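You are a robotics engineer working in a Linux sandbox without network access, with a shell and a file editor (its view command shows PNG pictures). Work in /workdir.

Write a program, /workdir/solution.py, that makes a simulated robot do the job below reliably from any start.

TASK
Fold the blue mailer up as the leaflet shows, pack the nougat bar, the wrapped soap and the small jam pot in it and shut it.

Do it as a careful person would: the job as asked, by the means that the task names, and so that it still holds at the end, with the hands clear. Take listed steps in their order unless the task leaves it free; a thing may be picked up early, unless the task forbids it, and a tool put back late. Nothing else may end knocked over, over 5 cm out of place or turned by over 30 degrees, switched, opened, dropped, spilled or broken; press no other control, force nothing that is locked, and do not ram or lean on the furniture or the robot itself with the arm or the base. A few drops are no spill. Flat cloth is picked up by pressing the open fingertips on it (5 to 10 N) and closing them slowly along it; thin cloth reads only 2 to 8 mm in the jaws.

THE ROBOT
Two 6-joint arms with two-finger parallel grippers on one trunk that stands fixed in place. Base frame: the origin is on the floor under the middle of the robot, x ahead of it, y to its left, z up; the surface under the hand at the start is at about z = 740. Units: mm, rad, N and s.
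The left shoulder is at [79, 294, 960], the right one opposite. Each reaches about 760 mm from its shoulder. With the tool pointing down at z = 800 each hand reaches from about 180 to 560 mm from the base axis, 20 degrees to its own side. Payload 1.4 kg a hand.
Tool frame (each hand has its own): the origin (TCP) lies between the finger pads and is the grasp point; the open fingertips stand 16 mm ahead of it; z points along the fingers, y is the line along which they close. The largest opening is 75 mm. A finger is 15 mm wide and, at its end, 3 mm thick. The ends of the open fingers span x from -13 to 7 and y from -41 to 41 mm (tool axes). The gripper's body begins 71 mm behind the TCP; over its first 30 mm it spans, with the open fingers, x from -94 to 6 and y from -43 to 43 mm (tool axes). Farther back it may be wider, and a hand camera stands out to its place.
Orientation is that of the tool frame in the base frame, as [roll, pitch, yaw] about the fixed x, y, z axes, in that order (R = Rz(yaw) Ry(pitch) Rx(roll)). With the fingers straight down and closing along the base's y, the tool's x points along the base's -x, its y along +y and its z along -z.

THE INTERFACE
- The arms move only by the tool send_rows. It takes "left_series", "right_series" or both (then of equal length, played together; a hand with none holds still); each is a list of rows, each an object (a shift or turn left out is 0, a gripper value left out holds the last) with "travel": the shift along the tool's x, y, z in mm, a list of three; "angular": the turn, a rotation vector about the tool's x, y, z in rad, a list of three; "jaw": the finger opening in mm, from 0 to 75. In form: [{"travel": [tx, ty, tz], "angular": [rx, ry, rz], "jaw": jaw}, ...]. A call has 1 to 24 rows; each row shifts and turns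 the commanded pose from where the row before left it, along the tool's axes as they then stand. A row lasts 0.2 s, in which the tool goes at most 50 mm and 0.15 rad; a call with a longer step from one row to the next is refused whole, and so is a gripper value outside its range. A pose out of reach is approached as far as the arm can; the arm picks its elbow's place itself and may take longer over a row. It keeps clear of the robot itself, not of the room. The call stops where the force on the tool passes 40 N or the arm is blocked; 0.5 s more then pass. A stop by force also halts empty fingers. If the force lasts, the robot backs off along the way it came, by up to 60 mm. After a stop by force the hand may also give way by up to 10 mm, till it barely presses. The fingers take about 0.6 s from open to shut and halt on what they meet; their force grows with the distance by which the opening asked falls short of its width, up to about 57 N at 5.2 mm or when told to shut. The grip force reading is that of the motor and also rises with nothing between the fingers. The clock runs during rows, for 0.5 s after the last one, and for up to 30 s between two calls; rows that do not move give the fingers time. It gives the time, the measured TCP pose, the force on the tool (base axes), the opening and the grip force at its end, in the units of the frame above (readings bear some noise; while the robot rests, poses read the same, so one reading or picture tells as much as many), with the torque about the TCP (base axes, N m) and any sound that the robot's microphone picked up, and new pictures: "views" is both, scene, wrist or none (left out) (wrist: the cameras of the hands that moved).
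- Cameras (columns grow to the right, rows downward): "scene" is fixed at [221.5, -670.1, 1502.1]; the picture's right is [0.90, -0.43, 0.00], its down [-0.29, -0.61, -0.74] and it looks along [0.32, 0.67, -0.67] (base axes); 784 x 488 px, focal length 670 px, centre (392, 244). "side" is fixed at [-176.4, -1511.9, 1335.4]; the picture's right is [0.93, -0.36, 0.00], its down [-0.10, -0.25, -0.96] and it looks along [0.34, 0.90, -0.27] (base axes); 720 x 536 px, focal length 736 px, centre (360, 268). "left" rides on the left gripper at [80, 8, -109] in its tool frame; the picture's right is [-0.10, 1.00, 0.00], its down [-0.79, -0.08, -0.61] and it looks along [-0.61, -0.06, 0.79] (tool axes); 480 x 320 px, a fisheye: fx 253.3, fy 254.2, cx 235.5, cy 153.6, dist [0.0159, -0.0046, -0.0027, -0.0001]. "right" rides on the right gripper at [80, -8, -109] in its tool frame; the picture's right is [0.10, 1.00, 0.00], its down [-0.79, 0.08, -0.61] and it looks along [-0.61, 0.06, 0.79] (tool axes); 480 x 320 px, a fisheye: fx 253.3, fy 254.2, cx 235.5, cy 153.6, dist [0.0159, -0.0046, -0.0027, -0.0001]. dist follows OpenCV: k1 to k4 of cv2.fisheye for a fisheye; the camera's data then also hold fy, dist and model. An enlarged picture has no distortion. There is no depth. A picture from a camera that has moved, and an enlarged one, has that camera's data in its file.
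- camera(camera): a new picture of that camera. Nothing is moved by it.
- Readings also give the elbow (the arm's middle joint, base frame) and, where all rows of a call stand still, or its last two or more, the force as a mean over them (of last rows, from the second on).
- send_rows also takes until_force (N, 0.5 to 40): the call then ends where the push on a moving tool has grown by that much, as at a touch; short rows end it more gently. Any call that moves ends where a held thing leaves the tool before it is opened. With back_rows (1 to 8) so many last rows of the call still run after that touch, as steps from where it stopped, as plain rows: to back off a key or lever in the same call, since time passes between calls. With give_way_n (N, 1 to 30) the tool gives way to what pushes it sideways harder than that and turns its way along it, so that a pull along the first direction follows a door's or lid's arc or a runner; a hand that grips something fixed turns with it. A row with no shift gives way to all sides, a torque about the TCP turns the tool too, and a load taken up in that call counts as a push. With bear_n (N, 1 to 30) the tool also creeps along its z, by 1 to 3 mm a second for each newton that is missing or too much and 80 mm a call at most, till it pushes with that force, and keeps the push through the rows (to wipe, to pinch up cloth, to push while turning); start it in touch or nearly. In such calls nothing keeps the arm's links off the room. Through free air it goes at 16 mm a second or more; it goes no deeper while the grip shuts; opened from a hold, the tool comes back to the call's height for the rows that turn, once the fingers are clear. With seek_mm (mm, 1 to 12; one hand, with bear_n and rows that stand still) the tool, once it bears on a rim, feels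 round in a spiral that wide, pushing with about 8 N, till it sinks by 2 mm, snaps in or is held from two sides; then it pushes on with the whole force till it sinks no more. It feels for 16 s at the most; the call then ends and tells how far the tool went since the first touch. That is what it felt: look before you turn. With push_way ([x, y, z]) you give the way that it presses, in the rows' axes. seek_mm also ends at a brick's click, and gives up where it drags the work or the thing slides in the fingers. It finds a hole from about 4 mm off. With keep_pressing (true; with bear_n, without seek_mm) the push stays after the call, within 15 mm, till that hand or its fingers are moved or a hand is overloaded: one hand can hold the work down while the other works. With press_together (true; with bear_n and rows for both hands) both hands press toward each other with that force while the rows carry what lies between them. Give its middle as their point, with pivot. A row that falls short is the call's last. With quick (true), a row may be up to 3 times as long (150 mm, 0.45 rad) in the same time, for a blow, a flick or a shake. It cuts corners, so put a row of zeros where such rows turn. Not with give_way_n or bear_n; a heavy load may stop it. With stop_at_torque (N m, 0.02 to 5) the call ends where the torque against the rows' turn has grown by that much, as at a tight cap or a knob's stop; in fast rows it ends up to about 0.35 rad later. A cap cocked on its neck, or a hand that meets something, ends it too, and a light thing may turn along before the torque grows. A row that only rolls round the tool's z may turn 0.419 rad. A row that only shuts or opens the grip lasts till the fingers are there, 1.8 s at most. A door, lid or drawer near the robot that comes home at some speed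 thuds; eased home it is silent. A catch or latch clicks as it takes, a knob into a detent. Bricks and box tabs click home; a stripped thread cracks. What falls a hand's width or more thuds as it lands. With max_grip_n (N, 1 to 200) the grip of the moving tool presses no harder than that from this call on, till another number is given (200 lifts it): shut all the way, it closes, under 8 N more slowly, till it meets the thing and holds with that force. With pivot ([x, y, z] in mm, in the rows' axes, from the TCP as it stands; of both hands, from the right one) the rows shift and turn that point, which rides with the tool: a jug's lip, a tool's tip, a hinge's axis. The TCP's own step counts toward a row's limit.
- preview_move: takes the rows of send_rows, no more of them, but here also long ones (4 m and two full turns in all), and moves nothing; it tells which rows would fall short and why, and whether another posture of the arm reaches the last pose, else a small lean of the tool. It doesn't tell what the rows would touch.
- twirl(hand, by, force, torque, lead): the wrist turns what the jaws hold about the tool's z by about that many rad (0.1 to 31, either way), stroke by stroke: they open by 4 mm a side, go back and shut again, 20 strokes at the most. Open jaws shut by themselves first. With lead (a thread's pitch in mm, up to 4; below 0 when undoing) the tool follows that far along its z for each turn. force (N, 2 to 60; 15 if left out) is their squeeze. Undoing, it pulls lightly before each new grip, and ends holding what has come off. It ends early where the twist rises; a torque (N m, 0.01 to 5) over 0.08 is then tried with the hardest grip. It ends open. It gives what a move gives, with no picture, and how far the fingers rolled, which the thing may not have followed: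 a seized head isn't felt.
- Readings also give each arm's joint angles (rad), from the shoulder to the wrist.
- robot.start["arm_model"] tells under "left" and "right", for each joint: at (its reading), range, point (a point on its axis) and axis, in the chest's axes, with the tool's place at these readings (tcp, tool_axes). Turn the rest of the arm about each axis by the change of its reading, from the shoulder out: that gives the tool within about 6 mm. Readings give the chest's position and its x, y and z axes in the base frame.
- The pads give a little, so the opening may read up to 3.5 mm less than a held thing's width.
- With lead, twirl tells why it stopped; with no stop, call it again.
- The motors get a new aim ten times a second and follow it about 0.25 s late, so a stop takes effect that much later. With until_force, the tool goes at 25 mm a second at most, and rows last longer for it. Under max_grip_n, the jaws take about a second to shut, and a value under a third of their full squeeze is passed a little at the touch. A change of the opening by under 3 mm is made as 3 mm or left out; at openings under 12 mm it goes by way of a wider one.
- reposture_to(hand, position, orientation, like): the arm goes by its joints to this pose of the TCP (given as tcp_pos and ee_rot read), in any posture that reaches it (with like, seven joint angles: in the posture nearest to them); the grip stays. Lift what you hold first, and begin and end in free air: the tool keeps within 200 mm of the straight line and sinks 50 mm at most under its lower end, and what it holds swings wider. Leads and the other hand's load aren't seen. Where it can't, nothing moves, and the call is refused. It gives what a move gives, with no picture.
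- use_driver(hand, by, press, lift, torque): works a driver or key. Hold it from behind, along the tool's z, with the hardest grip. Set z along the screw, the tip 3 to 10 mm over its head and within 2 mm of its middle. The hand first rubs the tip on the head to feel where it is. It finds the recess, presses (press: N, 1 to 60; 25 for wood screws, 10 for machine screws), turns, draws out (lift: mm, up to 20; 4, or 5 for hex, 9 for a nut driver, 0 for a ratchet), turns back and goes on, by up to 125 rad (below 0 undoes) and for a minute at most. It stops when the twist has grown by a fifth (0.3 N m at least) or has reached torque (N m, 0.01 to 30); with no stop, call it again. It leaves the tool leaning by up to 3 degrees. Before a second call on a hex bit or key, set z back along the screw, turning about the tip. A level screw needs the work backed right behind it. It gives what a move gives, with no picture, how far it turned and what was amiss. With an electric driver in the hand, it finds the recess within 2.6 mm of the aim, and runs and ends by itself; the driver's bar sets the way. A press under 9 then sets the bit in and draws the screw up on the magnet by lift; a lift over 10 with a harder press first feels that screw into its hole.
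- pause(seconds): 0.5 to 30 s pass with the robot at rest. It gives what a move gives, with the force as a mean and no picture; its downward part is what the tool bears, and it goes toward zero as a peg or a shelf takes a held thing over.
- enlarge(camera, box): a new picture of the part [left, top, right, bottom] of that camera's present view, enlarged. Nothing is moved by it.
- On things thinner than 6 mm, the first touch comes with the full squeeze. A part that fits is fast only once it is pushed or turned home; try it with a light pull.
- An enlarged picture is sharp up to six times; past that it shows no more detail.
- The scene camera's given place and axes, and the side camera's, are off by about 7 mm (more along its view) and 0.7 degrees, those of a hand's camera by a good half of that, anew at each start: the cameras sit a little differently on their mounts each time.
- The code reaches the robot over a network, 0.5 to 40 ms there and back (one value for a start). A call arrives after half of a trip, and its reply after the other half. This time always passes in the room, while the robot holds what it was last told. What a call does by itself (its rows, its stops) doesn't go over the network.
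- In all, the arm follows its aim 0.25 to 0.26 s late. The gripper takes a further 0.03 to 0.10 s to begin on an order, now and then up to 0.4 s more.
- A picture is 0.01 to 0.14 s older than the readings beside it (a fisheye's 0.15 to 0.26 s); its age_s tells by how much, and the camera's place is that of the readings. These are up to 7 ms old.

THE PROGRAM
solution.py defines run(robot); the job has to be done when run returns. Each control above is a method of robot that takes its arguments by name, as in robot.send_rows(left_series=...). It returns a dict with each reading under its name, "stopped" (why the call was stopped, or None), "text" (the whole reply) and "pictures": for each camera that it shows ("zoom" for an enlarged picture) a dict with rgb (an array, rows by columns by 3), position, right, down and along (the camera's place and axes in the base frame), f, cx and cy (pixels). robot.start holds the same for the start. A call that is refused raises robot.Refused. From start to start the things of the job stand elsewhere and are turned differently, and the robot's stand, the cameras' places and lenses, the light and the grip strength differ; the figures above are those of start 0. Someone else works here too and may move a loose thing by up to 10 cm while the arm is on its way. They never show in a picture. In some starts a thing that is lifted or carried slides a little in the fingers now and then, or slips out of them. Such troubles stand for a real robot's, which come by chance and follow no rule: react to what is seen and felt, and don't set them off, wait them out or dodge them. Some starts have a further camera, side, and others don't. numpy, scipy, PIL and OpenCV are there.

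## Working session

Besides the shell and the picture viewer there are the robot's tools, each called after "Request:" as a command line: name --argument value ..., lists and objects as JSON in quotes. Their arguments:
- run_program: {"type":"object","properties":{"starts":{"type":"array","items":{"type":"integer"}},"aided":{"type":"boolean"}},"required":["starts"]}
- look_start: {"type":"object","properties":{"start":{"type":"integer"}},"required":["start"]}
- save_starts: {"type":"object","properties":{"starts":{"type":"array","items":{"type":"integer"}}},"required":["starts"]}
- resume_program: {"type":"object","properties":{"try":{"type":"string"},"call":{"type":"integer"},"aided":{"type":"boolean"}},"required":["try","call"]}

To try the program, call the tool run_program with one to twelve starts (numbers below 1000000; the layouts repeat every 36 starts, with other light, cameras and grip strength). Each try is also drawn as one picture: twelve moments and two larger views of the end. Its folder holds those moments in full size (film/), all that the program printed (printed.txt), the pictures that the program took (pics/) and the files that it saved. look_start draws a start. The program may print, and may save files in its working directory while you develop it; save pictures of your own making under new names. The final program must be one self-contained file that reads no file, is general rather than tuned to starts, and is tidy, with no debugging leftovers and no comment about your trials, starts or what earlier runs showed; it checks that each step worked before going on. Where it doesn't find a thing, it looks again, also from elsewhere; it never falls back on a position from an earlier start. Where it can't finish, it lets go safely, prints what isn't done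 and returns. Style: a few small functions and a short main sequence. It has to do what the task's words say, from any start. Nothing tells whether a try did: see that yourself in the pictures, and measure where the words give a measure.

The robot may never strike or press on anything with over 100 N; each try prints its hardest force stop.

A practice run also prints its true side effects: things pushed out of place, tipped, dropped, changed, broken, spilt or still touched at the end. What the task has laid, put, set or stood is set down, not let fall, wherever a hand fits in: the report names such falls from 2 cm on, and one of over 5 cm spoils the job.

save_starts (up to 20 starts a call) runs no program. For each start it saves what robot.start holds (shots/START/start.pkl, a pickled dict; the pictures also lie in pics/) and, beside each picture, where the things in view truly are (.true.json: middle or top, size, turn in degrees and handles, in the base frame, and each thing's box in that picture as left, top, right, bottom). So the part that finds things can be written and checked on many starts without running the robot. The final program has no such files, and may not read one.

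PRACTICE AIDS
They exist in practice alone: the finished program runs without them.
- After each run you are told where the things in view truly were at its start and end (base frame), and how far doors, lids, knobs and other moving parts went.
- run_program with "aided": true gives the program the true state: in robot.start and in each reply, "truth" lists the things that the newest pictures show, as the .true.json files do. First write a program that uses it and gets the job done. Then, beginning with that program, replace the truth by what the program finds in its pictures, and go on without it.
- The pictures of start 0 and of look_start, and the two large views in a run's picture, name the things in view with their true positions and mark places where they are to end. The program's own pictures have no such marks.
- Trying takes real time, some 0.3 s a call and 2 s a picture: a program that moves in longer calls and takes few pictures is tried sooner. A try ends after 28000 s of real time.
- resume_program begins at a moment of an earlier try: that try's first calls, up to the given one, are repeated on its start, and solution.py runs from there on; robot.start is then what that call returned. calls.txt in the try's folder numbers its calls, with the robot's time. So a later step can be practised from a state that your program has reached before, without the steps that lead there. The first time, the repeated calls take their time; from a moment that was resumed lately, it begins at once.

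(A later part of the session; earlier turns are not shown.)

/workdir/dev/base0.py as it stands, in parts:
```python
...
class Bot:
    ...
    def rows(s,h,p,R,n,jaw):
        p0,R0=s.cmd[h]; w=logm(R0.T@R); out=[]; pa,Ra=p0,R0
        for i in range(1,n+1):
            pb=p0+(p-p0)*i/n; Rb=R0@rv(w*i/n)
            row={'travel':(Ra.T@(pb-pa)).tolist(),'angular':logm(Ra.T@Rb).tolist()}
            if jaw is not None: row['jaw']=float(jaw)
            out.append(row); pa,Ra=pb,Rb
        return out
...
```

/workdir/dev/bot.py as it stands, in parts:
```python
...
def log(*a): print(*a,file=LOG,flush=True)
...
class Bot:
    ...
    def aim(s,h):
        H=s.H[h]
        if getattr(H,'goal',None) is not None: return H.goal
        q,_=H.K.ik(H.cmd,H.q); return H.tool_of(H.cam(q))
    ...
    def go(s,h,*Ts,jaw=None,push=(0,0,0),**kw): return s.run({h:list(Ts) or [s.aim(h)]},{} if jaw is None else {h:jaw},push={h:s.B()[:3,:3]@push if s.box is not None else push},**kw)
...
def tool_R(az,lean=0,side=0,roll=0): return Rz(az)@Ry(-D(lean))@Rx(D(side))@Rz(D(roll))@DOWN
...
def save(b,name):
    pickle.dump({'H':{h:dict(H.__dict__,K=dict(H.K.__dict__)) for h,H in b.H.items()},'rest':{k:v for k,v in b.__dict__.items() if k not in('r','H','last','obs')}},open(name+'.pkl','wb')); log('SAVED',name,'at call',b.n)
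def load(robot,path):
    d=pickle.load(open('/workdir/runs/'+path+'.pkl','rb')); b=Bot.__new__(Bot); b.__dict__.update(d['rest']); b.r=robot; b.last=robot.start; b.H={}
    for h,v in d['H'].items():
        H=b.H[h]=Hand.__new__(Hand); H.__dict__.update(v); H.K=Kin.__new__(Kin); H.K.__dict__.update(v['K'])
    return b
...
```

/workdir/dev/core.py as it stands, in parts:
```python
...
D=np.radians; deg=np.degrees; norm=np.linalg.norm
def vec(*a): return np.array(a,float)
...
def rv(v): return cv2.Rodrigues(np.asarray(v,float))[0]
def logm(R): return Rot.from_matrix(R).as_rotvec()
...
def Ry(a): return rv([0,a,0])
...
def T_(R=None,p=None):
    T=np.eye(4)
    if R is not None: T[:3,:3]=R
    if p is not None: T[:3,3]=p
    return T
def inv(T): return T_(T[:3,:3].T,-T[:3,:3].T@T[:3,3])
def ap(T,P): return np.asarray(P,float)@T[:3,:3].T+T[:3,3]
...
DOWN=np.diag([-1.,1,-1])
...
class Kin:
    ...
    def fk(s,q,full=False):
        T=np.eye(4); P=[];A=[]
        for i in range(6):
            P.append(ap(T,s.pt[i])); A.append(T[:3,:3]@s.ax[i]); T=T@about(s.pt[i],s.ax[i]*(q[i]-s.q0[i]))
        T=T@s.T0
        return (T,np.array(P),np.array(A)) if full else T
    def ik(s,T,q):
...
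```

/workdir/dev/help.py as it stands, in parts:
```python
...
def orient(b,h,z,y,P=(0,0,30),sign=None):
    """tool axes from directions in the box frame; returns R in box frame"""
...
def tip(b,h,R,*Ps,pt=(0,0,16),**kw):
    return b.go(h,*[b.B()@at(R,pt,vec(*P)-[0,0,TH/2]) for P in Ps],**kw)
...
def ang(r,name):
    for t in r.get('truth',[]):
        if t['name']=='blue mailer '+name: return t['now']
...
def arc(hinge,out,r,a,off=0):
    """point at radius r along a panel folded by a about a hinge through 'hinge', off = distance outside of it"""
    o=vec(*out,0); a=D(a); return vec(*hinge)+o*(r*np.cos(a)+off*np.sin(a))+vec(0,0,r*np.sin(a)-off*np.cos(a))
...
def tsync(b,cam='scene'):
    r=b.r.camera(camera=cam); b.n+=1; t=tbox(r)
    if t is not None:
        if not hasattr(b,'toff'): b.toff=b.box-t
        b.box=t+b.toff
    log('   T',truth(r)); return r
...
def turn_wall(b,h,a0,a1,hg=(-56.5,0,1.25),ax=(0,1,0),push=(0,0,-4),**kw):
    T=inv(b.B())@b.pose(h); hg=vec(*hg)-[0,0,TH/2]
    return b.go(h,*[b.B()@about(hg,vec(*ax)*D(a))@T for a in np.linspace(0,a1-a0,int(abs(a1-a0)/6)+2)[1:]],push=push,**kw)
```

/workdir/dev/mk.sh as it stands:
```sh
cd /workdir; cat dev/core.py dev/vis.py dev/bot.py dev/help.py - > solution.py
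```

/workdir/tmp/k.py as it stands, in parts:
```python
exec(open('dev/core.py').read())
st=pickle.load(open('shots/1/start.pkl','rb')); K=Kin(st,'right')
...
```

```bash
cd /workdir
sh dev/mk.sh <<'E'
def run(robot):
    b=load(robot,'021_start6/free'); h='right'; v=-25
    R0=orient(b,h,(0,0,-1),(1,0,0),(-80,v,0)); sg=np.sign(R0[0,1]); R=lambda a:Ry(D(a))@R0
    fw=lambda:ang(tsync(b),'front wall')
    def release():
        b.go(h,jaw=75); b.go(h,T_(None,[0,0,70])@b.aim(h)); log('# REST',fw())
    def grab():
        a=fw(); tip(b,h,R(max(a,45)-90),(-56.5,v,1.25),pt=(-1.5,0,90),jaw=30); tip(b,h,R(max(a,45)-90),(-56.5,v,1.25),pt=(-1.5,0,38)); b.go(h,jaw=0); b.go(h)
    b.go(h,b.aim(h)@T_(None,[0,0,-30])); grab()
    turn_wall(b,h,fw(),92); log('# BENT',fw(),b.last[h+'_wrist_torque'])
    for i in range(10): robot.pause(seconds=30); b.n+=1
    log('# BENT 300s',fw()); release()
    Rl=orient(b,'left',(0,-.6,-.8),(1,0,0),(0,125,0))
    tip(b,'left',Rl,(0,200,120),(0,125,60),(0,125,6),jaw=70); tip(b,'left',Rl,(0,125,2.5),push=(0,0,-18),step=2); a0=fw()
    H=(-56.5,v,1.25)
    for amax in (140,176):
        tip(b,h,R(-25),(-110,v,90),arc(H,(-1,0),45,a0,14),jaw=0)
        for a in list(range(int(a0),amax,25))+[amax]:
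            n=vec(np.sin(D(a)),0,np.cos(D(a)))
            tip(b,h,R(min(0,-25+(a-a0)/3)),arc(H,(-1,0),45,a,3),push=n*min(5,(a-a0)/10),step=6); log('# a',a,fw(),b.last[h+'_contact_force'])
        tip(b,h,R(0),*[arc(H,(-1,0),50,a,4) for a in range(amax,90,-15)],(-100,v,60),(-110,v,90)); a0=fw(); log('# REST',a0)
    save(b,'free')
E
```

```text
(no output)
```

Request:
resume_program --try "021_start6" --call 120 --aided true

```text
start 6: the program ran to its end; ended at 570 s after 54 calls; force stops 0; side effects: gift mailer left side is still touched; picture: runs/022_start6/film.png
truly, at the start (base frame, mm): blue mailer middle [442.0, -148.0, 741.0], turned -97.0 degrees; nougat bar middle [647.0, 109.0, 748.0], turned 25.0 degrees; blue mailer inside top [446.0, -148.0, 743.0], turned -97.0 degrees; wrapped soap middle [545.0, 145.0, 750.0], turned 156.0 degrees; small jam pot middle [462.0, 127.0, 755.0], turned -52.0 degrees; blue mailer front wall middle [356.0, -137.0, 741.0], turned to -0.0 degrees (shut 90.0, open 0.0); blue mailer right front ear middle [343.0, -251.0, 741.0], turned to -0.0 degrees (shut 90.0, open 0.0); blue mailer left front ear middle [372.0, -23.0, 741.0], turned to -0.0 degrees (shut 90.0, open 0.0); blue mailer right outer wall middle [426.0, -271.0, 741.0], turned to -0.0 degrees (shut 90.0, open 0.0); blue mailer left outer wall middle [458.0, -25.0, 741.0], turned to -0.0 degrees (shut 90.0, open 0.0); blue mailer right wall top middle [422.0, -304.0, 741.0], turned to 0.0 degrees (shut 90.0, open 0.0); blue mailer left wall top middle [462.0, 9.0, 741.0], turned to -0.0 degrees (shut 90.0, open 0.0); blue mailer right inner wall middle [418.0, -337.0, 741.0], turned to 0.0 degrees (shut 90.0, open 0.0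); blue mailer back wall middle [529.0, -159.0, 741.0], turned to -0.0 degrees (shut 90.0, open 0.0); blue mailer left inner wall middle [466.0, 42.0, 741.0], turned to 0.0 degrees (shut 90.0, open 0.0); blue mailer right back ear middle [513.0, -272.0, 741.0], turned to 0.0 degrees (shut 90.0, open 0.0)
truly, at the end (base frame, mm): blue mailer middle [491.0, -156.0, 742.0], turned -98.0 degrees; nougat bar middle [647.0, 109.0, 748.0], turned 25.0 degrees; blue mailer inside top [495.0, -157.0, 743.0], turned -98.0 degrees; wrapped soap middle [545.0, 145.0, 750.0], turned 156.0 degrees; small jam pot middle [462.0, 127.0, 755.0], turned -52.0 degrees; blue mailer left outer wall middle [508.0, -33.0, 741.0], turned to -0.0 degrees (shut 90.0, open 0.0); blue mailer left wall top middle [512.0, 0.0, 741.0], turned to 0.4 degrees (shut 90.0, open 0.0); blue mailer left inner wall middle [516.0, 33.0, 742.0], turned to 0.0 degrees (shut 90.0, open 0.0); blue mailer left front ear middle [433.0, -35.0, 768.0], turned to -27.4 degrees (shut 90.0, open 0.0); blue mailer left back ear middle [591.0, -54.0, 742.0], turned to 1.4 degrees (shut 90.0, open 0.0); blue mailer front wall middle [429.0, -148.0, 771.0], turned to 77.9 degrees (shut 90.0, open 0.0); blue mailer right front ear middle [414.0, -262.0, 770.0], turned to -1.5 degrees (shut 90.0, open 0.0); blue mailer back wall middle [578.0, -168.0, 742.0], turned to 0.0 degrees (shut 90.0, open 0.0); blue mailer left lid wing middle [677.0, -75.0, 742.0], turned to 1.4 degrees (shut 90.0, open 0.0); blue mailer right outer wall middle [475.0, -279.0, 742.0], turned to -0.0 degrees (shut 90.0, open 0.0); blue mailer right wall top middle [471.0, -313.0, 742.0], turned to -0.0 degrees (shut 90.0, open 0.0)
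truly, parts that move: blue mailer front wall turns from 90 (shut) to 0 (open) degrees: -0 at the start, -0 to 143.1 on the way, 77.9 at the end; blue mailer right front ear turns from 90 (shut) to 0 (open) degrees: -0 at the start, -11.1 to -0 on the way, -1.5 at the end; blue mailer left front ear turns from 90 (shut) to 0 (open) degrees: -0 at the start, -57.1 to -0 on the way, -27.4 at the end; blue mailer right outer wall turns from 90 (shut) to 0 (open) degrees: -0 at the start, -0 to 0.4 on the way, -0 at the end; blue mailer left outer wall turns from 90 (shut) to 0 (open) degrees: -0 at the start, -0 to 2.3 on the way, -0 at the end; blue mailer right wall top turns from 90 (shut) to 0 (open) degrees: 0 at the start, 0 to 0 on the way, -0 at the end; blue mailer left wall top turns from 90 (shut) to 0 (open) degrees: -0 at the start, -0 to 0.4 on the way, 0.4 at the end; blue mailer right inner wall turns from 90 (shut) to 0 (open) degrees: 0 at the start, 0 to 0 on the way, -0 at the end
```

```bash
cd /workdir; grep -E '#|SAVED|TEXT|unreach' $(ls -dt runs/* | head -1)/log.txt | cut -c1-150
```

```text
# BENT 91.2 [-0.11, -0.13, 0.0]
# BENT 300s 91.3
# REST 52.7
# a 52 55.9 [-2.7, -1.0, -0.3]
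# a 77 79.4 [-4.4, -0.1, -0.6]
# a 102 99.2 [-5.1, 0.7, 2.3]
# a 127 108.4 [-14.2, -1.5, 4.0]
# a 140 115.3 [-6.2, 2.3, 5.3]
# REST 62.6
# a 62 63.3 [-3.9, -1.5, 0.0]
# a 87 87.1 [-6.9, -2.7, 0.7]
# a 112 110.8 [-8.2, -2.5, 2.9]
# a 137 121.8 [-9.8, -0.1, 5.1]
# a 162 138.0 [-10.3, -0.7, 11.6]
# a 176 143.1 [-1.0, 2.8, 22.4]
# REST 77.9
SAVED free at call 174
```

```bash
cd /workdir
ls -l --time-style=full-iso solution.py runs/022_start6 runs/021_start6/calls.txt runs/020_start6/calls.txt runs/019_start6/calls.txt runs/019_start6/s00[16].png | cut -c25-; tail -3 runs/022_start6/calls.txt
```

```text
   1797 1970-01-01 00:00:00.000000000 +0000 runs/019_start6/calls.txt
 455337 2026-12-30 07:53:25.684283368 +0000 runs/019_start6/s001.png
 437619 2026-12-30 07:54:17.700285562 +0000 runs/019_start6/s006.png
   1728 1970-01-01 00:00:00.000000000 +0000 runs/020_start6/calls.txt
   2343 1970-01-01 00:00:00.000000000 +0000 runs/021_start6/calls.txt
  21086 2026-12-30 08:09:24.845914005 +0000 solution.py



    3434 1970-01-01 00:00:00.000000000 +0000 calls.txt
    4096 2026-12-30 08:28:28.636372067 +0000 film
 1796926 1970-01-01 00:00:00.000000000 +0000 film.png
 3232488 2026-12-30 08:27:53.444370583 +0000 free.pkl
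    3971 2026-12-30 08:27:53.444370583 +0000 log.txt
    4096 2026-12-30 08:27:53.426102042 +0000 pics
       0 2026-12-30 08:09:39.180567558 +0000 printed.txt
    5801 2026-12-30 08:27:52.571056881 +0000 rec.pkl
   21086 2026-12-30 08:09:38.918384600 +0000 solution.py
172 567.2 s camera
173 569.6 s send_rows
174 569.6 s camera
```

```bash
cd /workdir
sh dev/mk.sh <<'E'
import re
def run(robot):
    b=Bot(robot); rng=np.random.default_rng(0); out=[]
    b.go('left',T_(DOWN,[250,480,960])); b.go('right',T_(DOWN,[380,-200,900]))
    H=b.H['right']; n=0
    while n<260:
        az=D(rng.uniform(-60,120)); lean=rng.uniform(10,80); roll=rng.uniform(-110,110)
        T=T_(tool_R(az,lean,0,roll),[rng.uniform(150,400),rng.uniform(-400,80),rng.uniform(745,900)])
        q=H.q; qs=[]; A=H.cmd; w=logm(A[:3,:3].T@T[:3,:3]); rows=[]; P=A
        for i in range(1,25):
            C=T_(A[:3,:3]@rv(w*i/24),A[:3,3]+(T-A)[:3,3]*i/24); q,e=H.K.ik(C,q)
            if e>1: break
            E=inv(P)@C; P=C; qs.append(q); rows.append({'travel':E[:3,3].tolist(),'angular':logm(E[:3,:3]).tolist()})
        if len(rows)<12 or H.K.fk(qs[-1],True)[1][3,0]>230: continue
        t=robot.preview_move(right_series=rows)['text']; out.append((qs,t)); n+=1
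    pickle.dump(out,open('prev.pkl','wb'))
E
```

```text
(no output)
```

Request:
run_program --starts '[6]'

```text
start 6: the program ran to its end; ended at 18 s after 262 calls; force stops 0; side effects: none; picture: runs/023_start6/film.png
truly, at the start (base frame, mm): blue mailer middle [442.0, -148.0, 741.0], turned -97.0 degrees; nougat bar middle [647.0, 109.0, 748.0], turned 25.0 degrees; blue mailer inside top [446.0, -148.0, 743.0], turned -97.0 degrees; wrapped soap middle [545.0, 145.0, 750.0], turned 156.0 degrees; small jam pot middle [462.0, 127.0, 755.0], turned -52.0 degrees; blue mailer front wall middle [356.0, -137.0, 741.0], turned to -0.0 degrees (shut 90.0, open 0.0); blue mailer right front ear middle [343.0, -251.0, 741.0], turned to -0.0 degrees (shut 90.0, open 0.0); blue mailer left front ear middle [372.0, -23.0, 741.0], turned to -0.0 degrees (shut 90.0, open 0.0); blue mailer right outer wall middle [426.0, -271.0, 741.0], turned to -0.0 degrees (shut 90.0, open 0.0); blue mailer left outer wall middle [458.0, -25.0, 741.0], turned to -0.0 degrees (shut 90.0, open 0.0); blue mailer right wall top middle [422.0, -304.0, 741.0], turned to 0.0 degrees (shut 90.0, open 0.0); blue mailer left wall top middle [462.0, 9.0, 741.0], turned to -0.0 degrees (shut 90.0, open 0.0); blue mailer right inner wall middle [418.0, -337.0, 741.0], turned to 0.0 degrees (shut 90.0, open 0.0); blue mailer back wall middle [529.0, -159.0, 741.0], turned to -0.0 degrees (shut 90.0, open 0.0); blue mailer left inner wall middle [466.0, 42.0, 741.0], turned to 0.0 degrees (shut 90.0, open 0.0); blue mailer right back ear middle [513.0, -272.0, 741.0], turned to 0.0 degrees (shut 90.0, open 0.0)
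truly, at the end (base frame, mm): blue mailer middle [442.0, -148.0, 741.0], turned -97.0 degrees; nougat bar middle [647.0, 109.0, 748.0], turned 25.0 degrees; blue mailer inside top [446.0, -148.0, 743.0], turned -97.0 degrees; wrapped soap middle [545.0, 145.0, 750.0], turned 156.0 degrees; small jam pot middle [462.0, 127.0, 755.0], turned -52.0 degrees; blue mailer front wall middle [356.0, -137.0, 741.0], turned to -0.0 degrees (shut 90.0, open 0.0); blue mailer right front ear middle [343.0, -251.0, 741.0], turned to -0.0 degrees (shut 90.0, open 0.0); blue mailer right outer wall middle [426.0, -271.0, 741.0], turned to -0.0 degrees (shut 90.0, open 0.0); blue mailer right wall top middle [422.0, -304.0, 741.0], turned to 0.0 degrees (shut 90.0, open 0.0); blue mailer right inner wall middle [418.0, -337.0, 741.0], turned to 0.0 degrees (shut 90.0, open 0.0); blue mailer back wall middle [529.0, -159.0, 741.0], turned to -0.0 degrees (shut 90.0, open 0.0); blue mailer right back ear middle [513.0, -272.0, 741.0], turned to 0.0 degrees (shut 90.0, open 0.0); blue mailer left front ear middle [372.0, -23.0, 741.0], turned to -0.0 degrees (shut 90.0, open 0.0); blue mailer left outer wall middle [458.0, -25.0, 741.0], turned to -0.0 degrees (shut 90.0, open 0.0); blue mailer left wall top middle [462.0, 9.0, 741.0], turned to -0.0 degrees (shut 90.0, open 0.0); blue mailer left back ear middle [542.0, -44.0, 741.0], turned to 0.0 degrees (shut 90.0, open 0.0)
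truly, parts that move: blue mailer front wall turns from 90 (shut) to 0 (open) degrees: -0 at the start, -0 to -0 on the way, -0 at the end; blue mailer right front ear turns from 90 (shut) to 0 (open) degrees: -0 at the start, -0 to -0 on the way, -0 at the end; blue mailer left front ear turns from 90 (shut) to 0 (open) degrees: -0 at the start, -0 to -0 on the way, -0 at the end; blue mailer right outer wall turns from 90 (shut) to 0 (open) degrees: -0 at the start, -0 to -0 on the way, -0 at the end; blue mailer left outer wall turns from 90 (shut) to 0 (open) degrees: -0 at the start, -0 to -0 on the way, -0 at the end; blue mailer right wall top turns from 90 (shut) to 0 (open) degrees: 0 at the start, 0 to 0 on the way, 0 at the end; blue mailer left wall top turns from 90 (shut) to 0 (open) degrees: -0 at the start, -0 to -0 on the way, -0 at the end; blue mailer right inner wall turns from 90 (shut) to 0 (open) degrees: 0 at the start, 0 to 0 on the way, 0 at the end
```

```bash
cd /workdir; cat > tmp/body.py <<'E'
exec(open('dev/core.py').read())
import re,glob
st=pickle.load(open('shots/6/start.pkl','rb')); K=Kin(st,'right')
print(K.pt, K.T0[:3,3])
O=pickle.load(open(glob.glob('runs/*/prev.pkl')[0],'rb'))
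from collections import Counter
print(Counter(re.sub(r'[\d.]+','N',t)[:110] for q,t in O).most_common(6))
n=0
for qs,t in O:
    m=re.search(r"row (\d+)[^;]*?robot's body",t)
    if m and n<36:
        n+=1; q=qs[int(m.group(1))-1]; T,P,A=K.fk(q,True); print(np.round(P[3]),np.round(P[4]),np.round(T[:3,3]),np.round(ap(T,[85,-8,-112])),q)
E
python3 tmp/body.py | tr -s ' ' | sed 's/\.\( \|\]\)/\1/g'
```

```text
[[ 60 -300 919 ]
 [ 77.6 -290.5 959.9]
 [ 125 -264.9 1218.3]
 [ 343.8 -147.1 1261.9]
 [ 378.5 -128.4 1187.8]
 [ 343.6 -147.1 1152.6]] [ 299.3 -146.9 1021.7]
[('every row is in reach', 125), ("right hand would fall short: row N, N, N, N (row N: the arm would meet the robot's body; short by N mm and N r", 22), ("right hand would fall short: row N, N, N, N, N, N (row N: the arm would meet the robot's body; short by N mm a", 21), ("right hand would fall short: row N (row N: the arm would meet the robot's body; short by N mm and N rad; no cl", 19), ("right hand would fall short: row N, N, N (row N: the arm would meet the robot's body; short by N mm and N rad;", 18), ("right hand would fall short: row N, N (row N: the arm would meet the robot's body; short by N mm and N rad; no", 17)]
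[ 160 -148 1103] [ 198 -92 1053] [182 -33 888] [ 86 -25 991] [ 1 -0.2 2.5 0.4 1.6 1.7]
[ 182 -24 1080] [ 204 24 1015] [217 -12 838] [273 -97 936] [ 1.2 0.3 2.1 0.6 1.5 -1.1]
[ 103 -177 956] [ 130 -101 930] [ 269 -141 817] [ 187 -245 864] [ 1.2 0.4 3 -0.9 2.4 -0.7]
[ 249 56 1017] [256 69 934] [274 -62 809] [148 -36 867] [1.1 0.7 1.7 1 2.3 1 ]
[ 110 -213 1041] [ 152 -140 1039] [ 272 -114 900] [ 144 -161 864] [ 1 -0.5 2.9 -0.4 2.2 0.4]
[ 227 -40 1041] [241 -18 962] [ 250 -115 812] [130 -63 862] [1 0.4 2.1 0.8 2.2 1.3]
[ 141 -138 1017] [175 -71 979] [247 -73 810] [ 229 -194 879] [ 1.1 0.1 2.7 -0.2 1.8 -0.8]
[ 143 -293 1017] [ 226 -285 1008] [ 316 -280 845] [ 181 -320 841] [ 0.1 -0.4 3.1 -0.4 1.5 -0.2]
[ 88 -215 1055] [ 112 -145 1016] [ 221 -170 871] [ 181 -281 947] [ 1.2 -0.6 2.9 0.2 2.1 -0.8]
[ 197 94 1006] [199 100 922] [289 -41 849] [149 -49 867] [1.2 0.8 1.6 1.2 2.7 1 ]
[ 134 -180 975] [ 178 -110 964] [268 -63 810] [ 237 -199 833] [ 1 0.2 2.9 -0.9 1.7 -0.7]
[ 187 -216 1034] [ 241 -180 981] [ 246 -203 797] [ 122 -227 861] [ 0.6 -0.1 2.8 0.1 1.8 0.4]
[ 179 -203 1061] [ 224 -167 1000] [ 186 -174 819] [ 88 -224 906] [ 0.7 -0.3 2.7 0.4 1.6 0.4]
[ 178 -162 1044] [ 225 -107 1001] [232 -89 817] [ 188 -213 867] [ 0.9 -0.1 2.7 -0 1.4 -0.3]
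[ 243 -34 1044] [272 9 978] [317 -65 818] [181 -43 850] [1 0.4 2.1 0.5 2.3 1 ]
[ 204 -329 1128] [ 230 -334 1049] [ 184 -306 884] [ 212 -424 957] [-0.2 -0.5 2.5 1.2 1.2 -1.9]
[ 142 -330 1067] [ 193 -348 1003] [ 213 -265 848] [ 164 -395 869] [-0.3 -0.7 2.9 0.7 0.8 -1.5]
[ 95 -93 1022] [103 -43 954] [ 236 -138 865] [ 124 -212 905] [1.4 0.1 2.6 0.3 2.7 0.1]
[ 159 -184 1063] [ 198 -138 1005] [ 236 -188 834] [ 232 -282 938] [ 0.9 -0.3 2.7 0.4 1.7 -1 ]
[ 163 -117 991] [199 -54 949] [229 11 792] [126 37 885] [ 1.1 0.3 2.6 -0.3 1.8 2 ]
[ 160 -143 1074] [ 193 -91 1017] [ 224 -136 840] [ 182 -239 927] [ 1 -0.1 2.6 0.4 1.8 -0.4]
[ 119 131 1049] [121 149 967] [214 44 853] [ 75 28 873] [1.4 0.8 1.4 1.2 2.5 1.2]
[ 181 -301 1014] [ 260 -301 986] [ 306 -251 813] [ 182 -314 829] [-0 -0.2 2.9 -0.4 1.2 -0.2]
[ 196 -229 970] [ 261 -195 929] [ 312 -295 781] [ 181 -316 830] [ 0.5 0.3 2.9 -0.6 2.2 -0.3]
[ 239 -123 1003] [ 261 -101 925] [ 277 -247 812] [ 149 -219 863] [0.8 0.3 2.4 0.5 2.5 0.5]
[ 135 -134 1060] [ 164 -70 1014] [245 -98 852] [ 107 -126 864] [ 1.1 -0.1 2.6 0.1 2.3 0.8]
[197 -91 877] [242 -21 879] [369 52 786] [242 102 821] [ 1 0.9 2.4 -1.2 2.2 1.9]
[ 115 -283 1053] [ 192 -259 1030] [ 250 -241 854] [ 116 -283 871] [ 0.3 -0.9 3 0.2 1.6 0.1]
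[ 185 23 1031] [202 69 963] [223 5 792] [110 -37 865] [1.2 0.5 2 0.5 2 0.7]
[ 223 -31 1013] [242 2 939] [215 -36 768] [116 9 857] [1 0.5 2.1 0.5 1.8 1.5]
[ 153 -321 1017] [ 225 -338 977] [ 263 -278 808] [ 142 -235 866] [-0.2 -0.3 3 -0.1 1.3 0.6]
[ 169 -108 1006] [207 -40 975] [248 -1 801] [ 257 -134 845] [ 1.1 0.2 2.6 -0.4 1.5 -0.8]
[ 243 -38 1042] [265 -7 967] [273 -89 806] [149 -55 864] [1 0.4 2.1 0.7 2.1 1.1]
[ 145 -254 1032] [ 211 -218 995] [ 268 -323 852] [ 129 -298 860] [ 0.5 -0.4 3 -0 2.4 0.2]
[ 237 -62 1036] [272 -14 977] [292 -46 799] [163 -47 856] [0.9 0.4 2.2 0.3 2 0.9]
[ 225 -115 1025] [255 -80 955] [176 -90 789] [ 103 -139 899] [0.8 0.2 2.4 0.4 1.4 0.6]
```

```bash
cd /workdir; ls; ls dev; wc -l dev/*.py; cat dev/mk.sh dev/lg.sh
```

```text
dev
pics
runs
shots
solution.py
start0
tmp
base0.py
bot.py
bot0.py
calib1.py
calib2.py
calib3.py
calib4.py
core.py
help.py
lg.sh
mk.sh
sheet.py
vis.py
   41 dev/base0.py
  130 dev/bot.py
   18 dev/bot0.py
   40 dev/calib1.py
   27 dev/calib2.py
   25 dev/calib3.py
   24 dev/calib4.py
   98 dev/core.py
   47 dev/help.py
   10 dev/sheet.py
   48 dev/vis.py
  508 total
cd /workdir; cat dev/core.py dev/vis.py dev/bot.py dev/help.py - > solution.py
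cd /workdir; d=$(ls -dt runs/* | head -1); echo $d; cut -c1-${1:-170} $d/log.txt | tr -s ' ' | grep -vE "${2:-zzzz}"; python3 dev/sheet.py $d ${3:--} ${4:-4}
```

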